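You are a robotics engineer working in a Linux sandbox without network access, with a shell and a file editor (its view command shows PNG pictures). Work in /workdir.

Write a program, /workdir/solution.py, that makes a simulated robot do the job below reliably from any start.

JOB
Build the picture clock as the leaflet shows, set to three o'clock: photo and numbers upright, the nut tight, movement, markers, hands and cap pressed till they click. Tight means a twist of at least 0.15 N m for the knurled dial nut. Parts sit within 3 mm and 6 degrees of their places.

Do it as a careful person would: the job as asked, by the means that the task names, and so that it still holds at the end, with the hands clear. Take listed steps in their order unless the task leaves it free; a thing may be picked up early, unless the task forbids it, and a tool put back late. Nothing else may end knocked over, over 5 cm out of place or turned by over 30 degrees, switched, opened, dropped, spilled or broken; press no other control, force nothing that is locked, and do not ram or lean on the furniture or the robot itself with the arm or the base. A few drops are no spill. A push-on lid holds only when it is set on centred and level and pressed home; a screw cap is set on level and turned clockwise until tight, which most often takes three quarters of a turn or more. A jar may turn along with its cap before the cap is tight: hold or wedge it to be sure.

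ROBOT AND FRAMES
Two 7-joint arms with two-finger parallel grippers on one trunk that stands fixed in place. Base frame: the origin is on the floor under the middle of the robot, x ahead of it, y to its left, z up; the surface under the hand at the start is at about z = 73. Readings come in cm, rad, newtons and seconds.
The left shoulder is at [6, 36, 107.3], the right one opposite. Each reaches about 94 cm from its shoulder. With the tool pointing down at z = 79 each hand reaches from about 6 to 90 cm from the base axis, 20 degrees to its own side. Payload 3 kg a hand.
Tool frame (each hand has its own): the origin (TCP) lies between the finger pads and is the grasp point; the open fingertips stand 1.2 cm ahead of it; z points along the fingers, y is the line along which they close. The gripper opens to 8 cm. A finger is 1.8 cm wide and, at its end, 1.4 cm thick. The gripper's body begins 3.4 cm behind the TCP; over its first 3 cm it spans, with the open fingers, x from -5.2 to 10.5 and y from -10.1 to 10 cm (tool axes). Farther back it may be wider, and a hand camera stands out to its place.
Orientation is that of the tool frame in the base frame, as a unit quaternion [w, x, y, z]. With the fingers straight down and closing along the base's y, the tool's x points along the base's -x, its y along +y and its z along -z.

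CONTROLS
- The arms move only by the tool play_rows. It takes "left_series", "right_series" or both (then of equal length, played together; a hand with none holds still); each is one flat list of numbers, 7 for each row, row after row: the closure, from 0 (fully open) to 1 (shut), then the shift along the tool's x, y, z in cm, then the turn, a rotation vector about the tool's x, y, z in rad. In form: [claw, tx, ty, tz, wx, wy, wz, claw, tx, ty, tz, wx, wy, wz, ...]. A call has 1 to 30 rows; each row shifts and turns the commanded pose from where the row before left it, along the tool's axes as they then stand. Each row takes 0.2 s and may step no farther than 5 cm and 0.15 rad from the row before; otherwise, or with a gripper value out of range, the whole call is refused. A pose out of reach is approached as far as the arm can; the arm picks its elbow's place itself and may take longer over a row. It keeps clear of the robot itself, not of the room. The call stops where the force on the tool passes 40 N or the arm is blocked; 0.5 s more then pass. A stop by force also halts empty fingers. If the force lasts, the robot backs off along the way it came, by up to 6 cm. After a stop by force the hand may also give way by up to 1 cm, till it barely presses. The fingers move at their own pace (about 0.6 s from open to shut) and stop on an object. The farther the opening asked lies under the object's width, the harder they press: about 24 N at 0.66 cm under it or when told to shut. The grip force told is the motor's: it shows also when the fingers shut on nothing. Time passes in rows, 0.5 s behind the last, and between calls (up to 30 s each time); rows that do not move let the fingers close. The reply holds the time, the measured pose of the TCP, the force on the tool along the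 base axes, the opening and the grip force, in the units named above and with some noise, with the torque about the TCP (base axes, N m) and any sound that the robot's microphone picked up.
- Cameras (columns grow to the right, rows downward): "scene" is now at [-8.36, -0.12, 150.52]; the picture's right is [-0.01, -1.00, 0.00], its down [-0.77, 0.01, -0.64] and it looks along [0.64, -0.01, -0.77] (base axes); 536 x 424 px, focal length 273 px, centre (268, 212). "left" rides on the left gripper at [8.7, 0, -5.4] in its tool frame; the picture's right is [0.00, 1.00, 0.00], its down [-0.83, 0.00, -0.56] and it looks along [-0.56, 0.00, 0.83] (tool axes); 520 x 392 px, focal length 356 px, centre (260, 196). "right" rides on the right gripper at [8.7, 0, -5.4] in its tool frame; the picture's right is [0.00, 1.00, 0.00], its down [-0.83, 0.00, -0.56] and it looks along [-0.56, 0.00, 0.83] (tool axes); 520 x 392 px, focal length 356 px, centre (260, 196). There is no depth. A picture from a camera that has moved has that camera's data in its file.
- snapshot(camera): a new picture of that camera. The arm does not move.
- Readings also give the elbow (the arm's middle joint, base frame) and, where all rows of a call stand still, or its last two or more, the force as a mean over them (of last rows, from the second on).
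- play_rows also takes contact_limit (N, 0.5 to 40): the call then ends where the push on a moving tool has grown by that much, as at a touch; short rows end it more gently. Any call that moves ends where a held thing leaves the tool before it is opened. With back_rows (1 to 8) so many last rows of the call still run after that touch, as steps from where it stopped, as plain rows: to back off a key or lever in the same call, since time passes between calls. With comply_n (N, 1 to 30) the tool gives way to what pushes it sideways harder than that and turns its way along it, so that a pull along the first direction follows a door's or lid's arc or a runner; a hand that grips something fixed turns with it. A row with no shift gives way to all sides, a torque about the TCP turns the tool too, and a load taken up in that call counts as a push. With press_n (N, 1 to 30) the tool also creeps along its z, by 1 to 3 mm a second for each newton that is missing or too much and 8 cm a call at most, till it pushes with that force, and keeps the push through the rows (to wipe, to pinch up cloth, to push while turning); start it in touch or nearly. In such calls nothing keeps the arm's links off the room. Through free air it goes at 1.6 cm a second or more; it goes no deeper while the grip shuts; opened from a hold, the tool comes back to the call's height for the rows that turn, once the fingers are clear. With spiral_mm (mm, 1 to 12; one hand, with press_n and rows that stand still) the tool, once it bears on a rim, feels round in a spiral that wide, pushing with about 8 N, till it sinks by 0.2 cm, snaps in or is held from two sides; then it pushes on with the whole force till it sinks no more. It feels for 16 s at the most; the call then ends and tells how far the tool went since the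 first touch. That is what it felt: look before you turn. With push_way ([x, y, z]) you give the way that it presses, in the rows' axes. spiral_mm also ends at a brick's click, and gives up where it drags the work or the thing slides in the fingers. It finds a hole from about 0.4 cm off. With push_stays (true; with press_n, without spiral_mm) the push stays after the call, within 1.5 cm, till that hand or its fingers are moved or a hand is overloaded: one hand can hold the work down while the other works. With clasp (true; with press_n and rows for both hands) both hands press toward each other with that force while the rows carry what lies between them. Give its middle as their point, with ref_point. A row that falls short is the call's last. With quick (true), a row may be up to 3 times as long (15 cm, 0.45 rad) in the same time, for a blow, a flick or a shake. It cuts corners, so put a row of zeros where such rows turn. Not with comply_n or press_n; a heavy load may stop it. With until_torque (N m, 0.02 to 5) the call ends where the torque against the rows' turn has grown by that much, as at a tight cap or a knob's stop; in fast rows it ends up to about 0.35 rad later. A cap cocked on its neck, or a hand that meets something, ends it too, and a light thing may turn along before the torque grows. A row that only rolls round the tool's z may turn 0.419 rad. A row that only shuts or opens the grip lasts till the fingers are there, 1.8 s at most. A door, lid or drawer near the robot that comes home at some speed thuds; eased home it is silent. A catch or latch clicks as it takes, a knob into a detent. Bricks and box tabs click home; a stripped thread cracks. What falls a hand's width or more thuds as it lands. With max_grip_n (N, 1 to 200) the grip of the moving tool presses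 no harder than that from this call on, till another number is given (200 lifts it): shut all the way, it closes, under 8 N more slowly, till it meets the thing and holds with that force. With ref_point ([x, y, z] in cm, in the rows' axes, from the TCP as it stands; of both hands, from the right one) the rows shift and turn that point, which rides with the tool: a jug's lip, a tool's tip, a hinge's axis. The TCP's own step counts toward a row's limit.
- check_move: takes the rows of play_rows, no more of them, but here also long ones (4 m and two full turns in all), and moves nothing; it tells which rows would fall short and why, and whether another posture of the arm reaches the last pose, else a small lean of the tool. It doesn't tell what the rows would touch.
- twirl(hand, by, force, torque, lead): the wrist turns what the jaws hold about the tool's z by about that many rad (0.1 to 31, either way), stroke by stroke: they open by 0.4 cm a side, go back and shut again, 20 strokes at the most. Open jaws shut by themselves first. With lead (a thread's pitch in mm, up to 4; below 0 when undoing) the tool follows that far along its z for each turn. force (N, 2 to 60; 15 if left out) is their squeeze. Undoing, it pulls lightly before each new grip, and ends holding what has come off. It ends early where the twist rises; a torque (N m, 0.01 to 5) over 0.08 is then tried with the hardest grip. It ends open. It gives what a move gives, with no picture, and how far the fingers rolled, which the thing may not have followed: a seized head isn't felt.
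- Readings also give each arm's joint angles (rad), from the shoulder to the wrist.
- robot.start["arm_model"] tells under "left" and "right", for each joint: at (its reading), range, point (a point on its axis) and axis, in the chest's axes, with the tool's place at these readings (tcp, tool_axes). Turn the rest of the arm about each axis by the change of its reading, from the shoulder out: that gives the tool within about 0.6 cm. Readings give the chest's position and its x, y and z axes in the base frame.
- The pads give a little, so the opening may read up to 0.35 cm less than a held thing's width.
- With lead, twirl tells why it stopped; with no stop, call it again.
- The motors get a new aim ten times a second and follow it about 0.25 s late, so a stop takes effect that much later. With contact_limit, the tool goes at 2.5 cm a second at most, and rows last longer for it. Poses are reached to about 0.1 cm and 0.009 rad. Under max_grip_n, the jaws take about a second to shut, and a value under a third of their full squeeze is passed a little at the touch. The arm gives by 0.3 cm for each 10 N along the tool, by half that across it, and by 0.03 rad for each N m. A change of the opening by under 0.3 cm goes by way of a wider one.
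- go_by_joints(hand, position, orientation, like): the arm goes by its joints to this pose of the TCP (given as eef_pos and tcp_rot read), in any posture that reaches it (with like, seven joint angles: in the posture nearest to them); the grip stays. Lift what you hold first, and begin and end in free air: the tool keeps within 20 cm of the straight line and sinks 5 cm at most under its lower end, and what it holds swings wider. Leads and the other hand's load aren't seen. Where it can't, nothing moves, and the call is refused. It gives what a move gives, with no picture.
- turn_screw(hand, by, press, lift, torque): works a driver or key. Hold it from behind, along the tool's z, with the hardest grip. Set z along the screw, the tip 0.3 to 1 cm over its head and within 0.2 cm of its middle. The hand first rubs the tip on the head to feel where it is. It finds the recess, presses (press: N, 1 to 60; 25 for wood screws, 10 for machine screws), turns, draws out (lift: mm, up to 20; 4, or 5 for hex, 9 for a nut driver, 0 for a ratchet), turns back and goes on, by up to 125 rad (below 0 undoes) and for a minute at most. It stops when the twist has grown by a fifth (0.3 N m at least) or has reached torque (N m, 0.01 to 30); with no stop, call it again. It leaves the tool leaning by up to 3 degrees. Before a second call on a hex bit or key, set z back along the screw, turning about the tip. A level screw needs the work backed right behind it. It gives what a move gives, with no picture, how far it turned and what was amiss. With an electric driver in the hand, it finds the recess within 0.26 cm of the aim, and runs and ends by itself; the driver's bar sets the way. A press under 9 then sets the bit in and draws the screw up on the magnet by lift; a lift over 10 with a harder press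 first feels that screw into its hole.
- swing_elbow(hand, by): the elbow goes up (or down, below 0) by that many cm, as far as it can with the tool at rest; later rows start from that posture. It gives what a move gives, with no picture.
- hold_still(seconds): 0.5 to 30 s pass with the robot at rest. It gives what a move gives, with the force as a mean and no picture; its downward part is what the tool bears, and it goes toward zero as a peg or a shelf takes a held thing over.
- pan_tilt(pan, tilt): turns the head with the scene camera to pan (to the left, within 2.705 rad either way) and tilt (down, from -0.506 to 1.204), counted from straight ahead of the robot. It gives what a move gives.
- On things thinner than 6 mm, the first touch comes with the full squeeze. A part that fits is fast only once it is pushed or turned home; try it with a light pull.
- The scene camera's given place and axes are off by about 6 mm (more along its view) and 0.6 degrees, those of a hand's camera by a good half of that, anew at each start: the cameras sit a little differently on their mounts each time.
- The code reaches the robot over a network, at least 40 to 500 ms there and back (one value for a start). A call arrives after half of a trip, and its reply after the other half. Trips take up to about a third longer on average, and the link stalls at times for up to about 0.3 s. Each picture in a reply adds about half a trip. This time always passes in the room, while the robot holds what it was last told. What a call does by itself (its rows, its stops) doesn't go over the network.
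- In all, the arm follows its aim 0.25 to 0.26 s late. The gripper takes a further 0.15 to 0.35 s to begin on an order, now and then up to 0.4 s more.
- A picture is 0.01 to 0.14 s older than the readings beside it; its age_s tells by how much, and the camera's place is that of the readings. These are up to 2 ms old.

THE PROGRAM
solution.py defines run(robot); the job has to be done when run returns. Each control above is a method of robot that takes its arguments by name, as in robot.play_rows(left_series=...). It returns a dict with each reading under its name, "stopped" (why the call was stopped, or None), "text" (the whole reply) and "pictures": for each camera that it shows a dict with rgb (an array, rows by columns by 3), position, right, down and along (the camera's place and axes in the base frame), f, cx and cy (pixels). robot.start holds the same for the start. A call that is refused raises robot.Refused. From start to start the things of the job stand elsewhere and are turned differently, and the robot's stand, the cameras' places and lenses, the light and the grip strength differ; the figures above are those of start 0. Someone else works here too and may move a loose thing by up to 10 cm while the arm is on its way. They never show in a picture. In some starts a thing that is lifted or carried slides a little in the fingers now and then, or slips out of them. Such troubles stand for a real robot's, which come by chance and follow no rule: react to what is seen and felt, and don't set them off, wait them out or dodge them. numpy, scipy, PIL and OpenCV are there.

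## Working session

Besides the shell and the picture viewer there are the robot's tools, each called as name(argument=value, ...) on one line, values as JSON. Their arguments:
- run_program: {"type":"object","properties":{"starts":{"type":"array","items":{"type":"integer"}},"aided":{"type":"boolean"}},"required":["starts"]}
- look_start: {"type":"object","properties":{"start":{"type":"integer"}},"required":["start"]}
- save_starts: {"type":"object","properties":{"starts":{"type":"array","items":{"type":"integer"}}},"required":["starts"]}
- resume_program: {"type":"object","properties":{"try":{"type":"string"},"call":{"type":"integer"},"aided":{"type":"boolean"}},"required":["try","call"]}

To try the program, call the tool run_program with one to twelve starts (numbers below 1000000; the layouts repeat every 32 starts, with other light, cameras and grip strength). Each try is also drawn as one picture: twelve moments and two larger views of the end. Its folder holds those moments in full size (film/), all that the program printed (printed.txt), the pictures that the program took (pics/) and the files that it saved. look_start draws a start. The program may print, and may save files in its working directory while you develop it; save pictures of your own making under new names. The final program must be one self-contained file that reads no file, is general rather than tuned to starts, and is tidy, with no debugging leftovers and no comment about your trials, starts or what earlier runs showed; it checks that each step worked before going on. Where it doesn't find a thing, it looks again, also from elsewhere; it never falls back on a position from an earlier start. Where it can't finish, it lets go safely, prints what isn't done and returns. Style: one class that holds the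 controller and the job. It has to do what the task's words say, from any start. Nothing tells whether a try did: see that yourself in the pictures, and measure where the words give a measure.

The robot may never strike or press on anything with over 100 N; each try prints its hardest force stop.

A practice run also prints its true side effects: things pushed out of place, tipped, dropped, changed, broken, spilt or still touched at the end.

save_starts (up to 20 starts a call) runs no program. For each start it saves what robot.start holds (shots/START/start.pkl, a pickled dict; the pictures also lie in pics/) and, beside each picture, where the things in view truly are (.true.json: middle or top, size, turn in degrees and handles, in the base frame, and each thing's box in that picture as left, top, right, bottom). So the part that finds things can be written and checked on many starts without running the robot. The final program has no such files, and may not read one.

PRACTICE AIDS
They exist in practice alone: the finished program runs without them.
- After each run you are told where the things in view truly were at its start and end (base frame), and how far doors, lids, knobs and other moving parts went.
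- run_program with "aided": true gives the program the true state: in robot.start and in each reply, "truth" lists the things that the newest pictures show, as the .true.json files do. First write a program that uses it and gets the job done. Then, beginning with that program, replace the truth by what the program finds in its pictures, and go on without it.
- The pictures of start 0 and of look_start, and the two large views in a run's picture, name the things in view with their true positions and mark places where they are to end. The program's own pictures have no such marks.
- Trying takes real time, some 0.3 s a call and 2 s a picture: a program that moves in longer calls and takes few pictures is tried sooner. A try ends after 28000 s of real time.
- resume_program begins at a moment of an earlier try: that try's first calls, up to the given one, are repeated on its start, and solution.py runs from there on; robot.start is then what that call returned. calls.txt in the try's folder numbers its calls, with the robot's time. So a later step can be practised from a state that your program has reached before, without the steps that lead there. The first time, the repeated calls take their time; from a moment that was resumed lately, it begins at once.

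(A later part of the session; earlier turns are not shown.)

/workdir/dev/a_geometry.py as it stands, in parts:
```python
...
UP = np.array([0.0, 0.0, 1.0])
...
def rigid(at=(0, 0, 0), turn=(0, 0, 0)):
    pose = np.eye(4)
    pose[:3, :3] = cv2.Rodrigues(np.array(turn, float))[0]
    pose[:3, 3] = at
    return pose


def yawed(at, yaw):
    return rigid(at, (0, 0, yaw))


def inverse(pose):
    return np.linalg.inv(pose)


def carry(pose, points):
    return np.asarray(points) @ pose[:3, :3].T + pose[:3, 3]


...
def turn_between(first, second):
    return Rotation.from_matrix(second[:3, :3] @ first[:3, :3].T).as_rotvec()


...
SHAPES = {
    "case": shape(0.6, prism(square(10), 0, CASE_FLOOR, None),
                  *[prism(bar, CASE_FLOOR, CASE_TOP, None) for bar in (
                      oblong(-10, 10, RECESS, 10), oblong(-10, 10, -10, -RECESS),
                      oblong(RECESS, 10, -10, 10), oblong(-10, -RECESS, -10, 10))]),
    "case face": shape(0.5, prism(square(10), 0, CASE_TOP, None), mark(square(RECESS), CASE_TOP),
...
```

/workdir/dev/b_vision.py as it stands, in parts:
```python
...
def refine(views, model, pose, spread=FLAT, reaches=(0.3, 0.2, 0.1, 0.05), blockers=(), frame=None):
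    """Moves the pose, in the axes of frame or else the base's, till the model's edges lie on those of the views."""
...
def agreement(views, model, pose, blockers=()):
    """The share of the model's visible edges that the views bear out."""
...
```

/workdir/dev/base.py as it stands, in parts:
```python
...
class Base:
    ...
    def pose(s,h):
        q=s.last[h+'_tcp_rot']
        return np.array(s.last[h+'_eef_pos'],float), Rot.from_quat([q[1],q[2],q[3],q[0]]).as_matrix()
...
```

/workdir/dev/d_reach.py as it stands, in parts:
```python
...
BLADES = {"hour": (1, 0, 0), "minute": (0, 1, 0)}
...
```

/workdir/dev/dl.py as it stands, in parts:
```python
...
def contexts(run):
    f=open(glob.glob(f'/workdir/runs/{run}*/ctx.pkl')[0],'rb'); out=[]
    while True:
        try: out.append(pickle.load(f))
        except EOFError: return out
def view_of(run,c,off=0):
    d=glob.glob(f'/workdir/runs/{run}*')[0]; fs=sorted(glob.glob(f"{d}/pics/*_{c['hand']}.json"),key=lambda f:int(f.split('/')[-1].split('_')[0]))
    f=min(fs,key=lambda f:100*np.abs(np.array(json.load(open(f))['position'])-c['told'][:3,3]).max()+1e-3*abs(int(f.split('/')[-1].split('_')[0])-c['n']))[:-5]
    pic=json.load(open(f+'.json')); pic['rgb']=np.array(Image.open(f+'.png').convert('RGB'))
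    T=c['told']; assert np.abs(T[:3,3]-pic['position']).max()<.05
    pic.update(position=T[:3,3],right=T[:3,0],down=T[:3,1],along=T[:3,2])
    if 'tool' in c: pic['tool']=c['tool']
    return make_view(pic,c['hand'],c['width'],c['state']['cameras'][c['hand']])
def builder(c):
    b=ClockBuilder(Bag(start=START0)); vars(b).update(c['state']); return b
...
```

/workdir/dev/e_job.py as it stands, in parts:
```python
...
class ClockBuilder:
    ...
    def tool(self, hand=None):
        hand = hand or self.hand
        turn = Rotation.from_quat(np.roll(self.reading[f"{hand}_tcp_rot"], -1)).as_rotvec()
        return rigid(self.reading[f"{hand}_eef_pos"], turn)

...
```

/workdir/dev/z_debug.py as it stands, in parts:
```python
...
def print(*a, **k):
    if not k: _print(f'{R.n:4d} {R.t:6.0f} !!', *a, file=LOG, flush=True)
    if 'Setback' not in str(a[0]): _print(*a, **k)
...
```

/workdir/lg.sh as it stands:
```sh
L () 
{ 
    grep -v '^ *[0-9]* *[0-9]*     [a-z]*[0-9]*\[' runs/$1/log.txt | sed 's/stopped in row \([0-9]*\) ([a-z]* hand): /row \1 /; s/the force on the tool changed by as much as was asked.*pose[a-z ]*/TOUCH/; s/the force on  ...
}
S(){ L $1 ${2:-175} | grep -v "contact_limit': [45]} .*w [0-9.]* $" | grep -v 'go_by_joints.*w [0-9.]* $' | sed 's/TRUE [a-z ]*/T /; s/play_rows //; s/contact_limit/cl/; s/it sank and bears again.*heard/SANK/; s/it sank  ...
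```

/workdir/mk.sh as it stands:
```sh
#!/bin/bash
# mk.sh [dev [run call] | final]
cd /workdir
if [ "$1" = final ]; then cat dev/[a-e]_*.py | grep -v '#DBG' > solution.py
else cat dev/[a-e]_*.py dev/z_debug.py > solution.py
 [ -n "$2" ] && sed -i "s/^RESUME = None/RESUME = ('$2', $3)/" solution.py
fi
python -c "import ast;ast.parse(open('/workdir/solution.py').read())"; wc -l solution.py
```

```bash
cd /workdir; cat dev/z_debug.py dev/dl.py dev/q46.py dev/judge.py
```

```text
# ================= development wrapper =================
import pickle, time, os, traceback, copy
cv2.setNumThreads(1)
np.set_printoptions(precision=2, suppress=True, linewidth=200, legacy='1.25')
LOG = open('log.txt', 'w'); CTX = open('ctx.pkl', 'wb'); T0 = time.time(); TRUTH = open('truth.pkl', 'wb')
class Proxy:
    def __init__(s, robot): s.r = robot; s.start = robot.start; s.Refused = robot.Refused; s.n = 0; s.t = 0; s.truth = None; s.last = robot.start
    def __getattr__(s, name):
        def call(**k):
            try: rep = getattr(s.r, name)(**k)
            except s.Refused as e: log('  REFUSED', name, str(e)[:200]); raise
            s.n += 1; s.t = rep.get('t', s.t); s.truth = rep.get('truth') or s.truth
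            if rep.get('truth'): pickle.dump((s.n, rep['truth']), TRUTH); TRUTH.flush()
            opts = {a: b for a, b in k.items() if 'series' not in a and a not in ('push_way', 'hand', 'position', 'orientation', 'like')}
            if name == 'check_move':
                if 'every row' not in rep['text']: log('  check_move', rep['text'][:200])
            elif name != 'snapshot':
                h = B.hand or 'right'; heard = re.findall(r'heard[^\n]*', rep['text'])
                if opts or rep['stopped'] or heard or VERBOSE:
                    log('   ', name, opts, 'pos', rep[h + '_eef_pos'], 'F', rep[h + '_contact_force'], 'w', rep[h + '_width'], (rep['stopped'] or '')[:110], *heard)
                if name == 'twirl': log('     ', [l for l in rep['text'].split('\n') if 'roll' in l][:1])
            return rep
        return call
VERBOSE = False
def log(*a): print(f'{R.n:4d} {R.t:6.0f}', *a, file=LOG, flush=True)
def pp(p): return f'[{p[0,3]:.2f} {p[1,3]:.2f} {p[2,3]:.2f} h{np.degrees(heading(p)):.1f} l{np.degrees(lean(p)):.1f}]'
def tp(p): return f'[{p[0,3]:.2f} {p[1,3]:.2f} {p[2,3]:.2f} y{np.degrees(np.arctan2(-p[0,1],p[1,1])):.0f} p{np.degrees(np.arcsin(p[2,0])):.0f}]'
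def dp(a, b): return f'd{b[:3,3]-a[:3,3]} r{np.degrees(turn_between(a,b))}'
def pt(p): return f'{p.kind}{"" if p.number is None else p.number}{pp(p.pose)} m{p.merit:.2f}'
def true_near(at):
    ts = [t for t in R.truth or [] if 'case' not in t['name'] and 'rack' not in t['name']]
    if not ts: return ''
    t = min(ts, key=lambda t: np.linalg.norm(np.array(t['centre']) - at)); return f"TRUE {t['name']} {t['centre']} y{t.get('yaw')} t{t.get('tilt')}"
def state(s): return {k: v for k, v in vars(s).items() if k not in ('robot', 'reading', 'walls', 'obstacles', 'stage', 'offsets')}
class Debug(ClockBuilder):
    stage = ''
    def look(s):
        v = super().look()
        pickle.dump(dict(n=R.n, stage=s.stage, hand=v.hand, width=v.width, told=v.told, tool=v.tool, f=v.f, state=state(s)), CTX); CTX.flush(); return v
    def survey(s):
        s.stage = 'survey'; log('SURVEY'); t = time.process_time(); super().survey()
        log('  case', pp(s.case), 'rack', pp(s.rack), 'cpu', round(time.process_time() - t))
        for p in s.loose: log('   ', pt(p))
        pickle.dump((np.float16(s.walls), np.float16(s.obstacles)), open(f'maps{R.n}.pkl', 'wb'))
    def search(s, place):
        s.stage = 'search'; old = list(s.loose); log('  search', place); super().search(place)
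        log('    new', [pt(p) for p in s.loose if not any(p is o for o in old)], 'gone', [pt(o) for o in old if not any(p is o for p in s.loose)])
    def attempt(s, step):
        log('STEP', step.name, f'real {time.time()-T0:.0f} cpu {time.process_time():.0f}'); pickle.dump(state(s), open(f'st/{R.n}.pkl', 'wb'))
        return super().attempt(step)
    def choose(s, step):
        p, m, r = super().choose(step); log('  choose', pt(p), m.hand, 'ROOM' * r, 'DRAG' * m.drags, 'OFF' * abs(m.aside), 'final' if m.final else 'ROUGH' if m.rough else 'aside', f'cost {m.cost:.1f} open {m.opening:.1f}', tp(p.pose @ m.hold), '->', tp(m.end @ m.hold)); return p, m, r
    def inspect(s, part, move):
        s.stage = 'inspect'; a = part.pose; ok = None
        try: ok = super().inspect(part, move); return ok
        finally: log('  inspect', ok, pt(part), dp(a, part.pose), true_near(hub_of(part)))
    def pick(s, part, move):
        s.stage = 'pick'; g = part.pose @ move.hold; super().pick(part, move); log('  picked w', s.width(), 'elbow', s.reading[s.hand + '_elbow'], s.reading[s.hand + '_joint angles'])
    def fit_boards(s, *a):
        r = super().fit_boards(*a); log('  calib', *[f'{h} {dp(np.eye(4), c.fault)}' for h, c in s.cameras.items()], pp(r[0]), pp(r[1])); return r
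    def check_hold(s, view):
        a = s.held.pose; r = super().check_hold(view); m = SHAPES[s.held.part.kind]; p = view.tool @ s.held.pose
        log('  hold', dp(a, s.held.pose), f'agr {agreement([view], m, view.tool @ a):.2f}->{agreement([view], m, p):.2f}', 'mid', carry(p, m.middle), pp(p), true_near(carry(p, m.middle))); return r
    def check_case(s, view, *a):
        b = s.case
        try: return super().check_case(view, *a)
        finally: log('  case', pp(s.case), dp(b, s.case)[:22], f"agr {agreement([view], SHAPES['case face'], s.case, s.built()):.2f}")
    def swing(s, goal):
        a = s.reading[s.hand + '_joint angles']; super().swing(goal)
        if abs(a[2]) > 1.2: log('  swing', s.hand, a, '->', s.reading[s.hand + '_joint angles'])
    def insert(s, *a): s.stage = 'insert'; return super().insert(*a)
    def lay(s, end): s.stage = 'lay'; log('  lay', pp(end)); return super().lay(end)
    def push_home(s, step):
        ok = super().push_home(step); log('  home', ok, pp(inverse(s.case) @ s.tool() @ s.held.pose), 'seat', pp(step.seat)); return ok
    def verify(s, step):
        s.stage = 'verify'; return super().verify(step)
    def free_hand(s): s.stage = 'free'; log('FREE'); return super().free_hand()
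_print = print
def print(*a, **k):
    if not k: _print(f'{R.n:4d} {R.t:6.0f} !!', *a, file=LOG, flush=True)
    if 'Setback' not in str(a[0]): _print(*a, **k)
RESUME = None
def run(robot):
    global R, B
    os.makedirs('st', exist_ok=True); R = Proxy(robot); B = Debug(R)
    try:
        if RESUME:
            d, n = RESUME; d = '/workdir/runs/' + d; R.n = n; vars(B).update(pickle.load(open(f'{d}/st/{n}.pkl', 'rb')))
            f = max((int(f[4:-4]) for f in os.listdir(d) if f.startswith('maps') and int(f[4:-4]) <= n))
            B.walls, B.obstacles = map(np.float32, pickle.load(open(f'{d}/maps{f}.pkl', 'rb')))
            pickle.dump((np.float16(B.walls), np.float16(B.obstacles)), open(f'maps{n}.pkl', 'wb'))
            if 'left_eef_pos' not in B.reading: B.reading = R.hold_still(seconds=0.5)
        B.build()
    except Exception:
        log(traceback.format_exc()); _print(traceback.format_exc()[-600:])
    import resource; log('END', resource.getrusage(0).ru_maxrss >> 10, 'MB', f'real {time.time()-T0:.0f} cpu {time.process_time():.0f}')
import os; os.environ['OMP_NUM_THREADS']='1'; os.environ['OPENBLAS_NUM_THREADS']='1'
import glob,pickle,json,time,sys
for f in sorted(glob.glob('/workdir/dev/[a-e]_*.py')): exec(compile(open(f).read(),f,'exec'))
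cv2.setNumThreads(1)
_mv=make_view
def make_view(p,h,w,c):
    if 'tool' not in p: p=dict(p,tool=rigid(p['position'],Rotation.from_matrix(np.array([p[k] for k in ('right','down','along')]).T).as_rotvec())@inverse(MOUNT))
    return _mv(p,h,w,c)
START0=pickle.load(open('/workdir/shots/0/start.pkl','rb'))
log=dp=true_near=pp=tp=pt=lambda *a: ""
np.set_printoptions(precision=3,suppress=True,linewidth=170)
STARTS=[32,33,35,41,42,43,49,54,56,58,59,61]
def survey(s):
    S=pickle.load(open(sorted(glob.glob(f'/workdir/runs/*_start{s}/survey.pkl'))[-1],'rb'))
    cams={h:Bag(fault=np.eye(4),wood=wood_hue([v['pic'] for v in S if v['hand']==h])) for h in ('left','right')}
    V=[make_view(v['pic'],v['hand'],v['read'][v['hand']+'_width'],cams[v['hand']]) for v in S]
    T={}
    for v in S:
        for t in v['truth'] or []: T[(t['name'],tuple(t['centre']))]=t
    return V,list(T.values()),cams
def old(f,hand,cam,width=8.0): return make_view(pickle.load(open(f,'rb'))['pic'],hand,width,cam)
def show(view,items,k=2,box=None,gamma=.8):
    im=cv2.resize(view.rgb[...,::-1],None,fx=k,fy=k,interpolation=cv2.INTER_CUBIC); im=np.uint8(255*(im/255.)**gamma); mid=None
    for m,p in items:
        e=trace(view,SHAPES[m] if isinstance(m,str) else m,p)
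        for u,v in e.pixels: cv2.circle(im,(int(round((u+.5)*k-.5)),int(round((v+.5)*k-.5))),1 if k>2.5 else 0,(0,0,255),-1)
        if mid is None: mid=project(view,carry(p,(SHAPES[m] if isinstance(m,str) else m).middle))*k
    if box: im=cv2.getRectSubPix(im,(box,box),(float(mid[0]),float(mid[1])))
    return im
def sheet(ims,n,name='a'):
    ims=list(ims); ims+=[ims[0]*0]*(-len(ims)%n)
    cv2.imwrite(f'/workdir/v/{name}.png',np.vstack([np.hstack(ims[i:i+n]) for i in range(0,len(ims),n)]))
def heat(a,lo,hi): return cv2.applyColorMap(np.uint8(255*ramp(a,lo,hi))[::-1,::-1],cv2.COLORMAP_JET)
def boards(s):
    V,T,cams=survey(s); f=f'/workdir/v/b{s}.pkl'
    if os.path.exists(f):
        case,rack,faults=pickle.load(open(f,'rb'))
        for h in cams: cams[h].fault=faults[h]
        for v in V: aim_view(v,faults[v.hand])
    else:
        case=find_board(V,list(TILE_HOLES.values())+STUD_HOLES,CASE_TOP,QUARTER)
        rack=find_board(V,RACK_ROUND_HOLES+RACK_SQUARE_HOLES,RACK_TOP,np.pi)
        case,rack=calibrate(V,[(SHAPES['case face'],case),(SHAPES['rack'],rack)],cams)
        case=upright_case(V,case)
        rack=max((rack,rack@yawed((0,0,0),np.pi)),key=lambda p:agreement(V,SHAPES['rack'],p))
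        pickle.dump((case,rack,{h:cams[h].fault for h in cams}),open(f,'wb'))
    return V,T,cams,case,rack

def kind_of(n):
    for k,w in [('movement','movement'),('photo','photo'),('nut','dial nut'),('tile','tile'),('stud','stud'),('hour','hour hand'),('minute','minute'),('cap','center cap')]:
        if w in n: return k
def centre(p): return carry(p.pose,SHAPES[p.kind].middle)
def socks(case,rack): return np.vstack([carry(P,np.c_[H,np.zeros(len(H))])[:,:2] for P,H in [(case,list(TILE_HOLES.values())+STUD_HOLES),(rack,RACK_ROUND_HOLES+RACK_SQUARE_HOLES)]])
def judge(P,T):
    used=set(); good=[]; errs=[]
    for t in T:
        k=kind_of(t['name'])
        if not k: continue
        d=[np.hypot(*(centre(p)[:2]-t['centre'][:2])) for p in P]; i=int(np.argmin(d)); p=P[i]
        if d[i]>(3 if k in('hour','minute','movement') else 1.2): print('   MISS',k,t['centre'],t.get('tilt')); continue
        used.add(i); per={'tile':90,'photo':90}.get(k,360); dy=0 if k in('stud','nut','cap') or t['tilt']>5 else wrap(np.degrees(heading(p.pose))-t['yaw'],per)
        if p.kind!=k or abs(np.degrees(lean(p.pose))-t['tilt'])>8 or d[i]>.25 or abs(dy)>4: print('   BAD',k,t['centre'],t['tilt'],'->',p.kind,round(np.degrees(lean(p.pose))),round(d[i],2),round(dy),round(p.merit,2),p.views,getattr(p,'rivals',''))
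        else: good.append(p.merit); errs.append(d[i])
    print('   extra',[(p.kind,round(np.degrees(lean(p.pose))),*map(round,centre(p)[:2]),round(float(p.merit),2)) for i,p in enumerate(P) if i not in used])
    print('   good',len(good),np.sort(good)[:4].round(2),'err',np.max(errs).round(2))
from PIL import Image
def contexts(run):
    f=open(glob.glob(f'/workdir/runs/{run}*/ctx.pkl')[0],'rb'); out=[]
    while True:
        try: out.append(pickle.load(f))
        except EOFError: return out
def view_of(run,c,off=0):
    d=glob.glob(f'/workdir/runs/{run}*')[0]; fs=sorted(glob.glob(f"{d}/pics/*_{c['hand']}.json"),key=lambda f:int(f.split('/')[-1].split('_')[0]))
    f=min(fs,key=lambda f:100*np.abs(np.array(json.load(open(f))['position'])-c['told'][:3,3]).max()+1e-3*abs(int(f.split('/')[-1].split('_')[0])-c['n']))[:-5]
    pic=json.load(open(f+'.json')); pic['rgb']=np.array(Image.open(f+'.png').convert('RGB'))
    T=c['told']; assert np.abs(T[:3,3]-pic['position']).max()<.05
    pic.update(position=T[:3,3],right=T[:3,0],down=T[:3,1],along=T[:3,2])
    if 'tool' in c: pic['tool']=c['tool']
    return make_view(pic,c['hand'],c['width'],c['state']['cameras'][c['hand']])
def builder(c):
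    b=ClockBuilder(Bag(start=START0)); vars(b).update(c['state']); return b
def label(im,t): cv2.putText(im,str(t),(3,14),0,.5,(0,255,0),1); return im
def scan_of(run,n=28):
    d=glob.glob(f'/workdir/runs/{run}*')[0]; P=[]
    for f in [f for f in sorted(glob.glob(d+'/pics/*.json'),key=lambda f:int(f.split('/')[-1].split('_')[0])) if '/000_' not in f and 'true' not in f][:n]:
        pic=json.load(open(f)); pic['rgb']=np.array(Image.open(f[:-5]+'.png').convert('RGB')); P.append(('left' if 'left' in f else 'right',pic))
    cams={h:Bag(fault=np.eye(4),wood=wood_hue([p for k,p in P[:28] if k==h])) for h in SIDES}
    return [make_view(p,h,8,cams[h]) for h,p in P],cams
def scanned(run,n=28):
    V,cams=scan_of(run,n); b=ClockBuilder(Bag(start=START0)); b.cameras=cams; f=f'/workdir/v/sc{run}.pkl'
    if os.path.exists(f):
        b.case,b.rack,b.cameras=pickle.load(open(f,'rb')); b.steps=leaflet_steps(b.case)
        for v in V: aim_view(v,b.cameras[v.hand].fault)
    else:
        b.find_boards(V[:28]); pickle.dump((b.case,b.rack,b.cameras),open(f,'wb'))
        for v in V: aim_view(v,b.cameras[v.hand].fault)
    return V,b

def truth_of(run):
    f=open(glob.glob(f'/workdir/runs/{run}*/truth.pkl')[0],'rb'); T={}
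    while True:
        try: n,ts=pickle.load(f)
        except EOFError: return list(T.values())
        for t in ts:
            if not any(k[0]==t['name'] and np.linalg.norm(np.subtract(k[1],t['centre']))<.5 for k in T): T[(t['name'],tuple(t['centre']))]=t
NEW=[40,44,45,46,47,48,50,51,52,53,55,57]
def mapped(s):
    b=ClockBuilder(Bag(start=START0)); b.case,b.rack,b.walls,o,b.loose,C,b.leaflet=(pickle.load(open(f'/workdir/v/n{s}.pkl','rb'))+(np.eye(4),))[:7]
    b.obstacles=np.where(distance_to(relief(map(solid_of,C))>0)<1.6,b.walls,o); b.loose+=C; b.candle_homes=[c.pose[:2,3] for c in C]
    b.steps=leaflet_steps(b.case); return b
exec(open('/workdir/dev/dl.py').read())
np.set_printoptions(legacy='1.25')
run=sys.argv[1]; ns=list(map(int,sys.argv[2:])); ims=[]
f=open(f'runs/{run}/truth.pkl','rb')
while True:
    try: n,ts=pickle.load(f)
    except EOFError: break
    if ns[0]<=n<=ns[-1]:
        o=[(t['name'][:10],t['centre'],t['yaw'],t['tilt']) for t in ts if 'hand' in t['name']]
        if o: print(n,o)
for c in contexts(run):
    if c['n'] in ns:
        v=view_of(run,c); b=builder(c)
        it=[(b.held.part.kind,v.tool@b.held.pose)] if b.held else [(s.kind,b.case@s.seat) for s in b.fitted if s.kind in BLADES]
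        ims.append(label(show(v,it,1.2,None,.6),c['n']))
sheet(ims,3)
import sys,glob,pickle,numpy as np
np.set_printoptions(precision=2,suppress=True,legacy='1.25')
W=lambda a:(a+180)%360-180
SEAT={'twelve':(0,7.8,76.66),'three':(7.8,0,76.66),'six':(0,-7.8,76.66),'nine':(-7.8,0,76.66),'photo':(0,0,76),'movement':(0,-.7,76.7),'dial nut':(0,0,77.1),'hour hand':(1.65,0,78),'minute':(0,2.65,78.9),'center cap':(0,0,79.85)}
for d in sorted(sum((glob.glob(f'/workdir/runs/{a}*') for a in sys.argv[1:]),[])):
    f=open(d+'/truth.pkl','rb'); last={}; studs={}; case=None
    while True:
        try: n,ts=pickle.load(f)
        except EOFError: break
        case=next((t for t in ts if 'clock case' in t['name']),case)
        if not case: continue
        y=np.radians(case['yaw']); R=np.array([[np.cos(y),-np.sin(y)],[np.sin(y),np.cos(y)]]); o=np.array(case['centre'][:2])-R@(0,1.3)
        for t in ts:
            l=(np.array(t['centre'][:2])-o)@R
            for k,s in SEAT.items():
                if k in t['name']: last[k]=(np.linalg.norm(l-s[:2]),t['centre'][2]-s[2],0 if k in('dial nut','center cap') else W(t['yaw']-case['yaw']),t['tilt'])
            if 'stud' in t['name'] and abs(np.abs(l).max()-7.8)<.5 and abs(np.abs(l).min()-4.5)<.5: studs[tuple(np.round(l/3))]=t['centre'][2]
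    bad={k:np.array(v) for k,v in last.items() if v[0]>.25 or abs(v[1])>.12 or abs(v[2])>2.5 or v[3]>2}
    print(d[14:],len(last),'studs',len(studs),max(studs.values(),default=0),bad)
```

```bash
cd /workdir; ./mk.sh dev; ls runs | tail -25; . lg.sh; L 029_start129 220 | sed -n '/STEP hour hand/,$p' | grep -v "go_by_joints" | head -120
```

```text
1957 solution.py
027_start70
027_start71
027_start92
027_start94
027_start95
028_start104
028_start43
028_start46
028_start54
028_start61
028_start67
028_start88
028_start94
029_start128
029_start129
029_start130
029_start132
029_start133
029_start137
029_start138
029_start141
029_start143
029_start145
029_start46
030_start129
 640   1209 STEP hour hand real 1276 cpu 137
 644   1218   choose hour[71.51 -56.20 73.00 h8.4 l0.0] m0.65 right    final cost 0.9 open 3.0 [71.51 -56.20 74.40 y158 p-0] -> [68.39 -13.62 79.00 y56 p-0]
 647   1227     play_rows {'contact_limit': 5} pos [71.43, -56.1, 77.0] F [-0.7, 0.4, -0.3] w 2.99 
 648   1227   inspect True hour[71.46 -56.14 73.00 h8.1 l0.0] m0.70 d[-0.05  0.05  0.  ] r[ 0.    0.   -0.29] TRUE short hour hand [73.1, -55.9, 73.4] y8.0 t0
 652   1233     play_rows {'contact_limit': 4} pos [71.49, -56.1, 74.41] F [0.0, 0.2, 0.5] w 2.99 
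 656   1237   picked w 1.65 elbow [33.14, -46.85, 122.16] [-0.422, 0.852, 0.138, 1.613, -0.157, 0.691, -2.969]
 658   1242   fits 0.69 d[-0.02  0.04  0.06] r[-0.03  0.69  0.65] 0.64 d[-0.03  0.05  0.08] r[-0.91  2.08  0.76] 0.42
 658   1242   hold d[-0.02  0.04  0.06] r[-0.03  0.69  0.65] agr 0.37->0.69 mid [ 68.27 -15.15  84.25] [68.40 -13.50 83.82 h-94.6 l1.0] TRUE short hour hand [68.3, -15.2, 84.3] y-94.0 t0
 658   1242   case [68.30 -13.59 73.00 h-93.8 l0.0] d[-0.09  0.03  0.  ] r agr 0.73
 658   1242 !! Setback: the hand can't reach the seat with the part as it is held
 658   1242 FREE
 659   1244   lay [44.00 0.00 73.00 h-94.6 l0.0]
 661   1247   fits 0.68 d[-0.01 -0.01  0.03] r[ 0.04  0.27 -0.63] 0.61 d[ 0.05 -0.03 -0.01] r[-0.48  1.75  0.43] 0.45
 661   1247   hold d[-0.01 -0.01  0.03] r[ 0.04  0.27 -0.63] agr 0.62->0.68 mid [43.87 -1.74 75.74] [43.97 -0.09 75.34 h-93.8 l0.3] TRUE short hour hand [43.8, -1.9, 75.8] y-93.0 t1
 665   1253     play_rows {'contact_limit': 2} pos [44.06, -0.03, 74.44] F [-0.2, 0.6, -0.6] w 1.65 row 10 TOUCH
 668   1257 STEP hour hand real 1314 cpu 141
 669   1257   choose hour[44.07 0.03 73.00 h-94.7 l0.0] m0.70 right    final cost 0.0 open 3.0 [44.07 0.03 74.40 y85 p-0] -> [68.30 -13.59 79.00 y86 p-0]
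 672   1264     play_rows {'contact_limit': 5} pos [44.13, -0.22, 76.99] F [0.3, 0.2, -0.5] w 2.95 
 673   1264   inspect True hour[43.99 -0.12 73.00 h-94.7 l0.0] m0.85 d[-0.08 -0.16  0.  ] r[0.   0.   0.04] TRUE short hour hand [43.9, -1.7, 73.4] y-94.0 t0
 676   1270     play_rows {'contact_limit': 4} pos [43.96, -0.06, 74.41] F [-0.3, -1.3, 0.0] w 2.95 
 681   1275   picked w 1.69 elbow [22.4, -20.46, 131.17] [0.754, 0.508, 0.003, 2.293, -0.019, 0.335, -0.712]
 683   1278   fits 0.53 d[0.01 0.02 0.01] r[ 0.    0.03 -1.9 ] 0.42 d[-0.16  0.06  0.12] r[-2.38  0.81 -1.7 ] 0.26
 683   1278   hold d[0.01 0.02 0.01] r[ 0.    0.03 -1.9 ] agr 0.44->0.53 mid [ 68.55 -15.07  84.18] [68.61 -13.42 83.78 h-91.9 l0.0] TRUE knurled dial nut [68.4, -13.6, 77.1] y15.0 t0
 683   1278   case [68.33 -13.49 73.00 h-93.9 l0.0] d[0.04 0.1  0.  ] r[ 0 agr 0.72
 686   1282   fits 0.50 d[ 0.05 -0.01 -0.03] r[-0.   -0.28  0.43] 0.43 d[-0.09 -0.04  0.03] r[ 2.05 -2.14  1.13] 0.27
 686   1282   hold d[ 0.05 -0.01 -0.03] r[-0.   -0.28  0.43] agr 0.48->0.50 mid [ 68.18 -15.2   80.9 ] [68.31 -13.55 80.50 h-94.4 l0.2] TRUE knurled dial nut [68.4, -13.6, 77.1] y15.0 t0
 686   1282   case [68.32 -13.58 73.00 h-93.9 l0.0] d[-0.01 -0.09  0.  ] r agr 0.86
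 688   1286     play_rows {'contact_limit': 3} pos [68.41, -13.56, 79.74] F [-0.5, -0.9, 1.3] w 1.68 row 11 TOUCH
 689   1289     play_rows {'press_n': 12, 'spiral_mm': 2.5} pos [68.33, -13.65, 78.89] F [1.6, -0.3, 0.3] w 1.68 row 3 it sank and bears again, or is held from two sides; the commanded pose is now t heard: snap
 689   1289   home True [0.09 -0.01 4.59 h0.0 l0.3] seat [0.00 0.00 4.60 h0.0 l0.0]
 692   1292   case [68.28 -13.52 73.00 h-93.9 l0.0] d[-0.04  0.06  0.  ] r agr 0.75
 692   1292   verify hour hand d[ 0.01 -0.01 -0.2 ] r[ 0.12  0.05 -0.44] 0.44 TRUE knurled dial nut [68.4, -13.6, 77.1] y15.0 t0
 692   1292 STEP minute hand real 1348 cpu 145
 693   1292   choose minute[73.98 -45.76 73.00 h-48.5 l0.0] m0.63 right    final cost 0.8 open 3.0 [73.98 -45.76 74.40 y176 p-0] -> [68.28 -13.52 79.90 y131 p-0]
 696   1302     play_rows {'contact_limit': 5} pos [74.06, -45.69, 76.96] F [0.4, 0.0, 0.6] w 2.98 
 697   1302   inspect True minute[73.97 -45.72 73.00 h-48.9 l0.0] m0.87 d[-0.01  0.04  0.  ] r[ 0.    0.   -0.41] TRUE long minute hand [76.0, -44.0, 73.4] y-49.0 t0
 701   1308     play_rows {'contact_limit': 4} pos [74.01, -45.71, 74.34] F [0.2, 0.4, 0.3] w 2.98 
 706   1314   picked w 1.67 elbow [34.52, -43.24, 121.6] [-0.295, 0.86, 0.175, 1.595, -0.215, 0.709, -3.084]
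 708   1318   fits 0.36 d[0.3  0.01 0.02] r[ 0.   -0.04  0.28] 0.34 d[ 0.5   0.04 -0.11] r[ 2.64 -3.36 -0.18] 0.33 0.30 0.24
 708   1318   hold d[0.3  0.01 0.02] r[ 0.   -0.04  0.28] agr 0.17->0.36 mid [ 70.89 -13.88  84.05] [68.24 -13.72 83.65 h-93.6 l0.1] TRUE knurled dial nut [68.4, -13.6, 77.1] y15.0 t0
 708   1318   case [68.27 -13.63 73.00 h-93.8 l0.0] d[-0.   -0.11  0.  ] r agr 0.88
 712   1322   fits 0.36 d[-0.24  0.   -0.01] r[-0.01  0.07 -1.23] 0.31 d[-0.15  0.06  0.47] r[-0.34 10.11  5.66] 0.31 0.23 0.24
 712   1322   hold d[-0.24  0.   -0.01] r[-0.01  0.07 -1.23] agr 0.29->0.36 mid [ 70.77 -13.53  80.92] [68.12 -13.40 80.51 h-92.8 l0.1] TRUE knurled dial nut [68.4, -13.6, 77.1] y15.0 t0
 712   1322   case [68.29 -13.61 73.00 h-93.8 l0.0] d[0.02 0.02 0.  ] r[0. agr 0.90
 714   1325     play_rows {'contact_limit': 3} pos [68.31, -13.57, 81.62] F [-0.4, 0.6, 0.1] w 1.67 row 3 TOUCH
 715   1329     play_rows {'press_n': 12, 'spiral_mm': 2.5} pos [68.22, -13.44, 80.29] F [-0.6, 0.2, 1.9] w 1.67 row 3 it sank and bears again, or is held from two sides; the commanded pose is now t
 716   1330     play_rows {'contact_limit': 3} pos [68.22, -13.44, 80.3] F [0.1, 0.2, 1.6] w 1.67 row 2 TOUCH
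 717   1337     play_rows {'press_n': 12, 'spiral_mm': 2.5} pos [68.33, -13.57, 80.27] F [0.0, -0.7, 0.2] w 1.67 row 3 it sank and bears again, or is held from two sides; the commanded pose is now t heard: snap
 717   1337   home True [0.01 0.09 5.91 h0.2 l0.8] seat [0.00 0.00 5.50 h0.0 l0.0]
 720   1340   case [68.41 -13.74 73.00 h-93.8 l0.0] d[ 0.12 -0.13  0.  ] r agr 0.91
 720   1340   verify minute hand d[ 0.01  0.   -0.08] r[-0.02  0.05  2.12] 0.36 TRUE knurled dial nut [68.5, -13.7, 77.1] y15.0 t0
 720   1340 STEP cap real 1395 cpu 150
 721   1340   choose cap[87.92 -48.49 73.80 h41.6 l90.0] m0.42 right    aside cost 14.3 open 2.8 [87.92 -48.49 74.63 y42 p-28] -> [44.00 0.00 74.63 y42 p-28]
 724   1350     play_rows {'contact_limit': 5} pos [88.03, -48.64, 77.35] F [-0.2, -0.1, -0.2] w 2.82 
 725   1350   inspect False cap[88.51 -48.35 73.00 h-8.7 l0.0] m0.67 d[ 0.59  0.15 -0.8 ] r[ 26.19 -88.62 -39.32] TRUE domed center cap [88.6, -48.4, 73.6] y-141.0 t0
 726   1352 STEP cap real 1404 cpu 152
 727   1352   choose cap[88.51 -48.35 73.00 h-8.7 l0.0] m0.67 right    final cost 2.2 open 2.8 [88.51 -48.35 74.66 y21 p-29] -> [68.41 -13.74 80.96 y26 p-29]
 730   1358     play_rows {'contact_limit': 5} pos [88.62, -48.28, 77.17] F [0.4, -0.1, -0.3] w 2.82 
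 731   1358   inspect True cap[88.52 -48.35 73.00 h-8.7 l0.0] m0.64 d[ 0.01 -0.    0.  ] r[0. 0. 0.] TRUE domed center cap [88.6, -48.4, 73.6] y-141.0 t0
 735   1365     play_rows {'contact_limit': 4} pos [88.4, -48.38, 74.67] F [0.4, 0.0, -0.4] w 2.82 
 740   1370   picked w 1.46 elbow [38.22, -41.52, 110.74] [-0.161, 1.213, -0.003, 1.04, 0.536, 0.51, -0.948]
 742   1375   fits 0.75 d[-0.05  0.03  0.02] r[ 0.02  0.07 -1.25] 0.70 d[-0.08  0.07  0.06] r[-0.41  0.78  0.47] 0.63
 742   1375   hold d[-0.05  0.03  0.02] r[ 0.02  0.07 -1.25] agr 0.64->0.75 mid [ 68.24 -13.93  84.49] [68.24 -13.94 83.94 h-2.6 l0.7] TRUE long minute hand [70.6, -15.2, 78.9] y-125.0 t0
 742   1375   case [68.42 -13.67 73.00 h-93.6 l0.0] d[0.01 0.07 0.  ] r[0. agr 0.83
 746   1379   fits 0.76 d[-0.04  0.01  0.  ] r[-0.01  0.09  0.29] 0.69 d[-0.07  0.05  0.04] r[-0.7   0.82  1.54] 0.38
 746   1379   hold d[-0.04  0.01  0.  ] r[-0.01  0.09  0.29] agr 0.64->0.76 mid [ 68.58 -13.65  81.13] [68.58 -13.64 80.58 h-3.7 l0.5] TRUE long minute hand [70.6, -15.2, 78.9] y-125.0 t0
 746   1379   case [68.41 -13.68 73.00 h-93.7 l0.0] d[-0.   -0.01  0.  ] r agr 0.89
 750   1384     play_rows {'contact_limit': 3} pos [68.42, -13.76, 81.36] F [0.2, 0.4, 0.9] w 1.46 row 5 TOUCH
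 751   1386     play_rows {'press_n': 12, 'spiral_mm': 2.5} pos [68.46, -13.71, 80.97] F [0.9, 0.0, -1.2] w 1.46 row 3 it sank and bears again, or is held from two sides; the commanded pose is now t heard: snap
 751   1386   home True [-0.03 0.06 6.31 h90.2 l0.6] seat [0.00 0.00 6.30 h0.0 l0.0]
 754   1389   case [68.42 -13.71 73.00 h-93.5 l0.0] d[ 0.01 -0.04  0.  ] r agr 0.84
 754   1389   verify cap d[-0.    0.01 -0.01] r[-0.07  0.02  0.  ] 0.7 TRUE short hour hand [68.8, -15.3, 78.0] y-80.0 t0
 754   1389 !! The clock is built and set to three o'clock.
 756   1394 END 267 MB real 1440 cpu 156
```

```bash
cd /workdir; timeout 300 python dev/q46.py 029_start129 683 686 692 708 712 720 | cut -c1-200
```

```text
695 [('long minut', [76.0, -44.0, 73.4], -49.0, 0)]
696 [('long minut', [76.0, -44.0, 73.4], -49.0, 0)]
697 [('long minut', [76.0, -44.0, 73.4], -49.0, 0)]
698 [('long minut', [76.0, -44.0, 73.4], -49.0, 0)]
699 [('long minut', [76.0, -44.0, 73.4], -49.0, 0)]
700 [('long minut', [76.0, -44.0, 73.4], -49.0, 0)]
701 [('long minut', [76.0, -44.0, 73.4], -49.0, 0)]
702 [('long minut', [76.0, -44.0, 73.4], -49.0, 0)]
703 [('long minut', [76.0, -44.0, 73.4], -49.0, 0)]
704 [('long minut', [76.0, -44.0, 73.4], -49.0, 0)]
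705 [('long minut', [76.7, -44.7, 73.6], -66.0, 2)]
706 [('long minut', [76.8, -44.7, 76.2], -66.0, 2)]
707 [('long minut', [70.4, -15.1, 84.0], -124.0, 9)]
```

View /workdir/v/a.png

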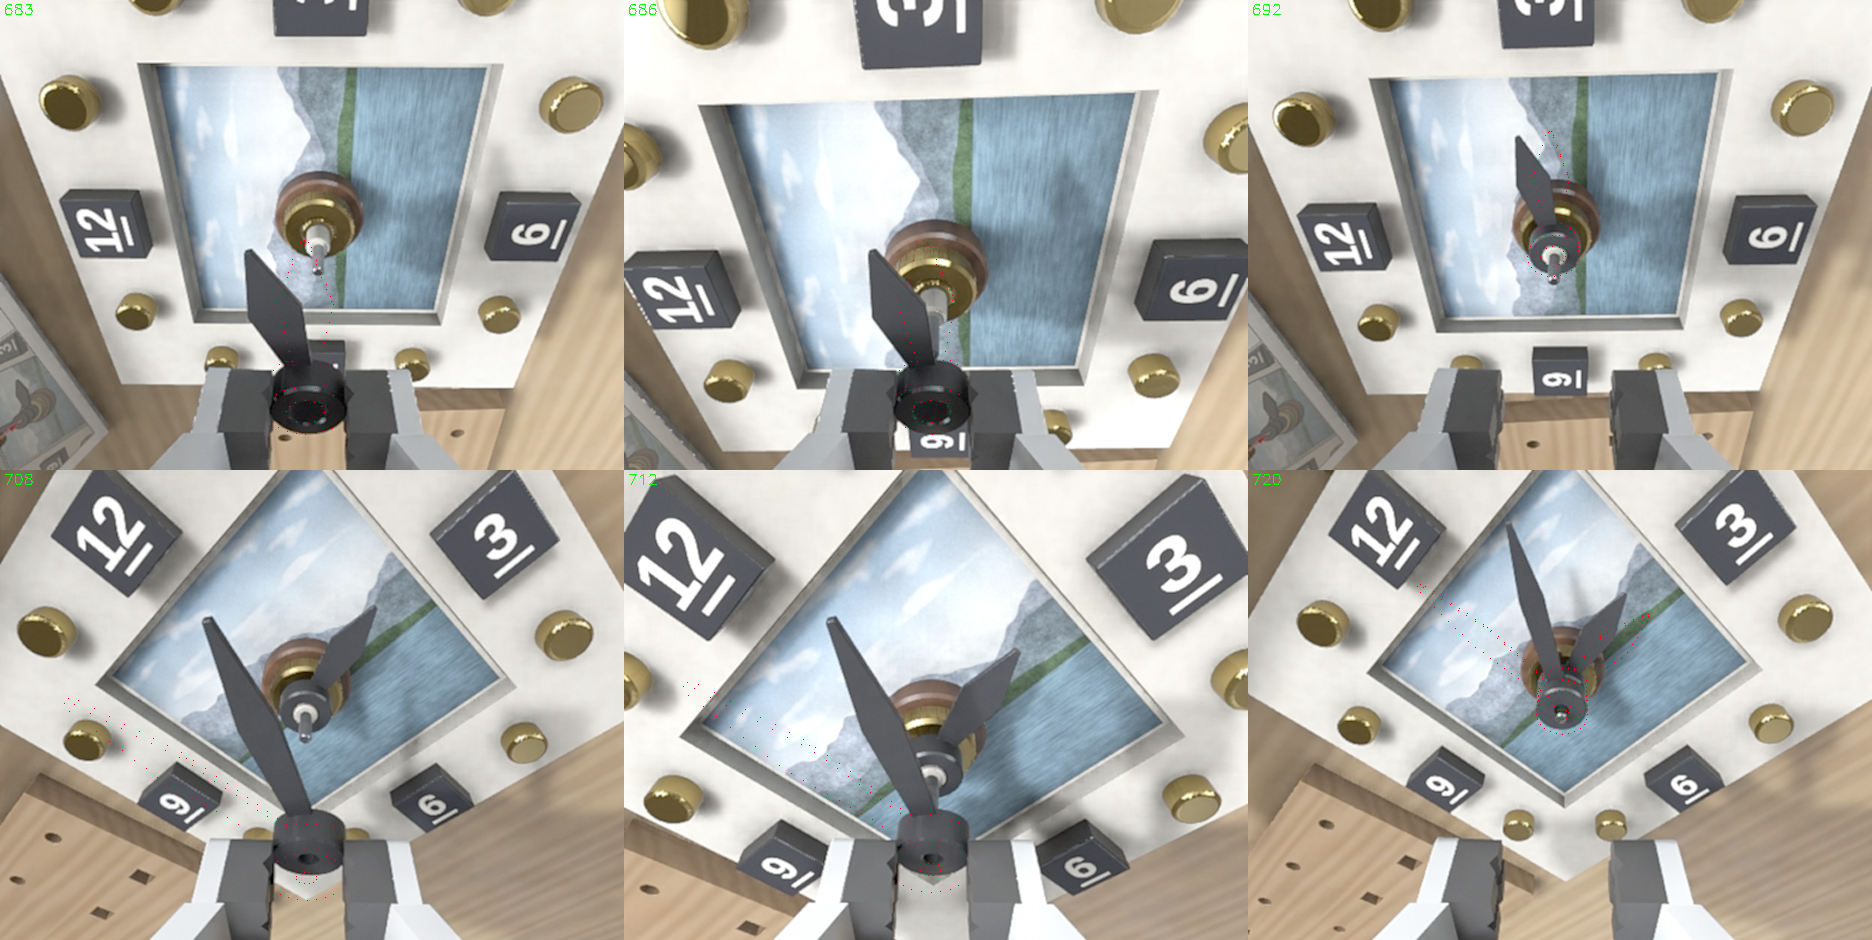

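```bash
cd /workdir; cp -r dev dev_bak24; cat > dev/q47.py <<'E'
exec(open('/workdir/dev/dl.py').read())
np.set_printoptions(legacy='1.25',precision=2)
def dp(a, b): return f'd{b[:3,3]-a[:3,3]} r{np.degrees(turn_between(a,b))}'
for run in sys.argv[1:]:
  for c in contexts(run):
    b=builder(c)
    if b.held and b.held.part.kind in BLADES:
        v=view_of(run,c); m=SHAPES[b.held.part.kind]; start=v.tool@b.held.pose; t=time.time()
        pinch=v.tool@rigid(carry(b.held.pose,0.4*UP)); out=[]
        for spin in np.arange(-1.2,1.21,0.1):
            p=refine([v],m,start@yawed((0,0,0),spin),(0.15,0.05,0.15,0.02,0.15,0.1),(0.3,0.2,0.1,0.05),frame=pinch)
            out.append((agreement([v],m,p),p))
        s=np.array([o[0] for o in out]); k=s.argmax()
        print(run,c['n'],b.held.part.kind,'blade x',(b.held.pose[:3,:3]@BLADES[b.held.part.kind])[0].round(2),f'best {s[k]:.2f} med {np.median(s):.2f} mid {s[12]:.2f}',dp(b.held.pose,inverse(v.tool)@out[k][1]),f'{time.time()-t:.1f}s')
E
timeout 550 python dev/q47.py 029_start129 029_start137 029_start128 029_start130 029_start132 029_start133 029_start138 029_start141 029_start143 029_start145 029_start46
```

```text
029_start129 658 hour blade x 0.87 best 0.73 med 0.53 mid 0.71 d[-0.01  0.04  0.06] r[0.02 2.87 1.71] 0.5s
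029_start129 661 hour blade x 0.87 best 0.69 med 0.40 mid 0.69 d[ 0.05 -0.03 -0.01] r[0.04 2.06 0.81] 0.5s
029_start129 683 hour blade x 1.0 best 0.79 med 0.51 mid 0.53 d[-0.09  0.07  0.06] r[ -0.11   1.88 -15.5 ] 0.4s
029_start129 686 hour blade x 1.0 best 0.77 med 0.50 mid 0.53 d[-0.05 -0.    0.02] r[ -0.45   1.22 -13.12] 0.3s
029_start129 708 minute blade x 0.7 best 0.60 med 0.33 mid 0.26 d[0.16 0.14 0.15] r[ 1.32  3.8  29.86] 0.4s
029_start129 712 minute blade x 0.71 best 0.70 med 0.34 mid 0.36 d[0.13 0.04 0.26] r[ 3.43  9.68 31.72] 0.5s
029_start137 550 hour blade x -0.76 best 0.81 med 0.65 mid 0.76 d[ 0.01 -0.02  0.03] r[-2.86  1.73 -4.31] 0.5s
029_start137 553 hour blade x -0.76 best 0.83 med 0.71 mid 0.77 d[-0.03 -0.01  0.  ] r[-2.78  0.26 -4.33] 0.4s
029_start137 576 minute blade x 0.7 best 0.76 med 0.48 mid 0.41 d[0.05 0.02 0.1 ] r[ 0.86 -0.02  8.76] 0.3s
029_start137 579 minute blade x 0.67 best 0.75 med 0.35 mid 0.75 d[-0.04  0.   -0.01] r[-0.21  0.23 -0.51] 0.3s
029_start137 588 minute blade x 0.67 best 0.80 med 0.35 mid 0.35 d[-0.04  0.04 -0.11] r[-7.    5.28 15.62] 0.4s
029_start128 566 hour blade x 0.87 best 0.78 med 0.52 mid 0.78 d[ 0.09  0.03 -0.  ] r[-0.47  2.67 -4.74] 0.3s
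029_start128 570 hour blade x 0.89 best 0.80 med 0.50 mid 0.79 d[ 0.08  0.01 -0.03] r[-0.52  2.41 -1.78] 0.3s
029_start128 591 minute blade x 1.0 best 0.90 med 0.44 mid 0.90 d[ 0.1   0.05 -0.03] r[ 0.05  2.32 -0.07] 0.5s
029_start128 595 minute blade x 1.0 best 0.90 med 0.45 mid 0.90 d[ 0.06  0.   -0.04] r[-0.06  1.52 -0.06] 0.4s
029_start130 1029 hour blade x 0.97 best 0.75 med 0.52 mid 0.75 d[-0.02  0.01  0.08] r[0.62 0.5  0.17] 0.4s
029_start130 1033 hour blade x 0.97 best 0.77 med 0.50 mid 0.77 d[-0.05  0.    0.05] r[ 0.01  0.42 -0.4 ] 0.4s
029_start130 1056 minute blade x 0.71 best 0.77 med 0.45 mid 0.77 d[-0.07  0.02  0.08] r[ 0.66 -0.97  0.07] 0.4s
029_start130 1060 minute blade x 0.71 best 0.79 med 0.43 mid 0.79 d[-0.08 -0.    0.  ] r[ 0.43 -1.49 -0.52] 0.3s
029_start132 677 hour blade x 0.87 best 0.76 med 0.50 mid 0.73 d[0.05 0.03 0.05] r[0.73 2.14 3.54] 0.3s
029_start132 680 hour blade x 0.89 best 0.74 med 0.41 mid 0.74 d[ 0.02 -0.   -0.01] r[0.65 1.94 1.11] 0.4s
029_start132 702 hour blade x 1.0 best 0.80 med 0.47 mid 0.80 d[-0.09  0.05  0.03] r[-0.27  0.95 -1.17] 0.4s
029_start132 706 hour blade x 1.0 best 0.81 med 0.48 mid 0.81 d[-0.01 -0.04  0.06] r[-0.15  1.02  0.08] 0.3s
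029_start132 757 minute blade x 0.62 best 0.92 med 0.48 mid 0.92 d[-0.11 -0.04  0.04] r[ 0.39 -0.35  0.52] 0.4s
029_start132 761 minute blade x 0.63 best 0.88 med 0.47 mid 0.88 d[-0.1  -0.    0.04] r[0.84 0.27 0.91] 0.4s
029_start133 621 hour blade x 0.87 best 0.80 med 0.54 mid 0.80 d[-0.12 -0.01  0.06] r[-0.34  0.08  0.61] 0.5s
029_start133 624 hour blade x 0.86 best 0.78 med 0.46 mid 0.76 d[ 0.07 -0.06  0.04] r[-0.67 -0.57  0.15] 0.4s
029_start133 650 hour blade x 0.96 best 0.78 med 0.53 mid 0.78 d[-0.02 -0.08 -0.  ] r[0.04 1.79 0.19] 0.5s
029_start133 654 hour blade x 0.96 best 0.80 med 0.50 mid 0.79 d[ 0.07  0.01 -0.03] r[-0.12  1.28  0.69] 0.5s
029_start133 680 minute blade x 1.0 best 0.91 med 0.45 mid 0.91 d[-0.01 -0.02 -0.09] r[-0.08  2.94 -0.34] 0.5s
029_start133 682 minute blade x 1.0 best 0.88 med 0.45 mid 0.88 d[ 0.09 -0.03 -0.03] r[0.1  1.85 0.26] 0.5s
029_start138 721 hour blade x 0.87 best 0.82 med 0.52 mid 0.81 d[ 0.11 -0.02  0.04] r[-0.7   3.49 -6.77] 0.4s
029_start138 725 hour blade x 0.89 best 0.82 med 0.55 mid 0.82 d[ 0.18  0.04 -0.06] r[-0.01  6.57 -2.69] 0.4s
029_start138 746 minute blade x 1.0 best 0.85 med 0.41 mid 0.85 d[ 0.15 -0.03  0.  ] r[-0.01  2.25  0.46] 0.4s
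029_start138 749 minute blade x 1.0 best 0.81 med 0.44 mid 0.81 d[ 0.09  0.07 -0.06] r[-0.07  2.21  0.14] 0.4s
029_start141 657 hour blade x 1.0 best 0.81 med 0.47 mid 0.81 d[-0.1   0.03  0.02] r[-0.23  1.76 -0.35] 0.3s
029_start141 661 hour blade x 1.0 best 0.80 med 0.47 mid 0.80 d[-0.01 -0.    0.06] r[0.16 1.26 0.15] 0.4s
029_start141 681 minute blade x 1.0 best 0.87 med 0.41 mid 0.87 d[-0.01  0.02  0.01] r[-0.28  2.64  0.35] 0.4s
029_start141 685 minute blade x 1.0 best 0.87 med 0.42 mid 0.87 d[ 0.04 -0.01 -0.07] r[-0.22  1.6  -0.1 ] 0.4s
029_start143 590 hour blade x 0.97 best 0.79 med 0.54 mid 0.79 d[ 0.07 -0.09 -0.01] r[-0.12  2.23  0.79] 0.4s
029_start143 593 hour blade x 0.97 best 0.76 med 0.41 mid 0.76 d[0.02 0.01 0.02] r[0.04 0.91 0.59] 0.4s
029_start143 614 hour blade x 1.0 best 0.82 med 0.50 mid 0.82 d[-0.11 -0.06  0.06] r[0.13 0.06 0.32] 0.4s
029_start143 618 hour blade x 1.0 best 0.82 med 0.53 mid 0.79 d[ 0.08 -0.02 -0.01] r[-0.07  2.15  0.33] 0.4s
029_start143 642 minute blade x 0.87 best 0.82 med 0.45 mid 0.82 d[-0.01 -0.05 -0.02] r[0.44 2.42 2.35] 0.4s
029_start143 646 minute blade x 0.87 best 0.83 med 0.45 mid 0.83 d[-0.02 -0.01 -0.02] r[0.52 2.18 1.77] 0.4s
029_start145 810 hour blade x 0.53 best 0.64 med 0.53 mid 0.60 d[-0.09  0.11  0.15] r[-5.37  7.52 -2.79] 0.4s
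029_start145 813 hour blade x 0.54 best 0.88 med 0.58 mid 0.87 d[-0.06  0.02  0.08] r[-2.01 -0.24 -2.06] 0.4s
029_start145 837 minute blade x 1.0 best 0.84 med 0.41 mid 0.84 d[ 0.02 -0.07  0.01] r[0.08 3.03 0.33] 0.3s
029_start145 841 minute blade x 1.0 best 0.80 med 0.43 mid 0.80 d[ 0.11  0.03 -0.07] r[ 0.15  1.99 -0.15] 0.3s
029_start46 720 hour blade x 0.91 best 0.83 med 0.46 mid 0.83 d[-0.05 -0.07  0.02] r[ 0.42  0.17 -0.44] 0.3s
029_start46 723 hour blade x 0.91 best 0.84 med 0.39 mid 0.84 d[-0.08 -0.02  0.06] r[ 0.53 -0.61 -0.37] 0.3s
029_start46 748 hour blade x 1.0 best 0.80 med 0.47 mid 0.80 d[ 0.02 -0.03 -0.01] r[ 0.2   2.32 -0.01] 0.4s
029_start46 752 hour blade x 1.0 best 0.78 med 0.48 mid 0.77 d[ 0.1   0.01 -0.1 ] r[0.26 0.32 0.89] 0.4s
029_start46 776 minute blade x 0.62 best 0.88 med 0.49 mid 0.86 d[-0.1  -0.02  0.06] r[3.1  0.52 3.29] 0.5s
029_start46 780 minute blade x 0.63 best 0.85 med 0.50 mid 0.85 d[ 0.01 -0.   -0.01] r[ 0.36 -0.26 -0.07] 0.5s
```

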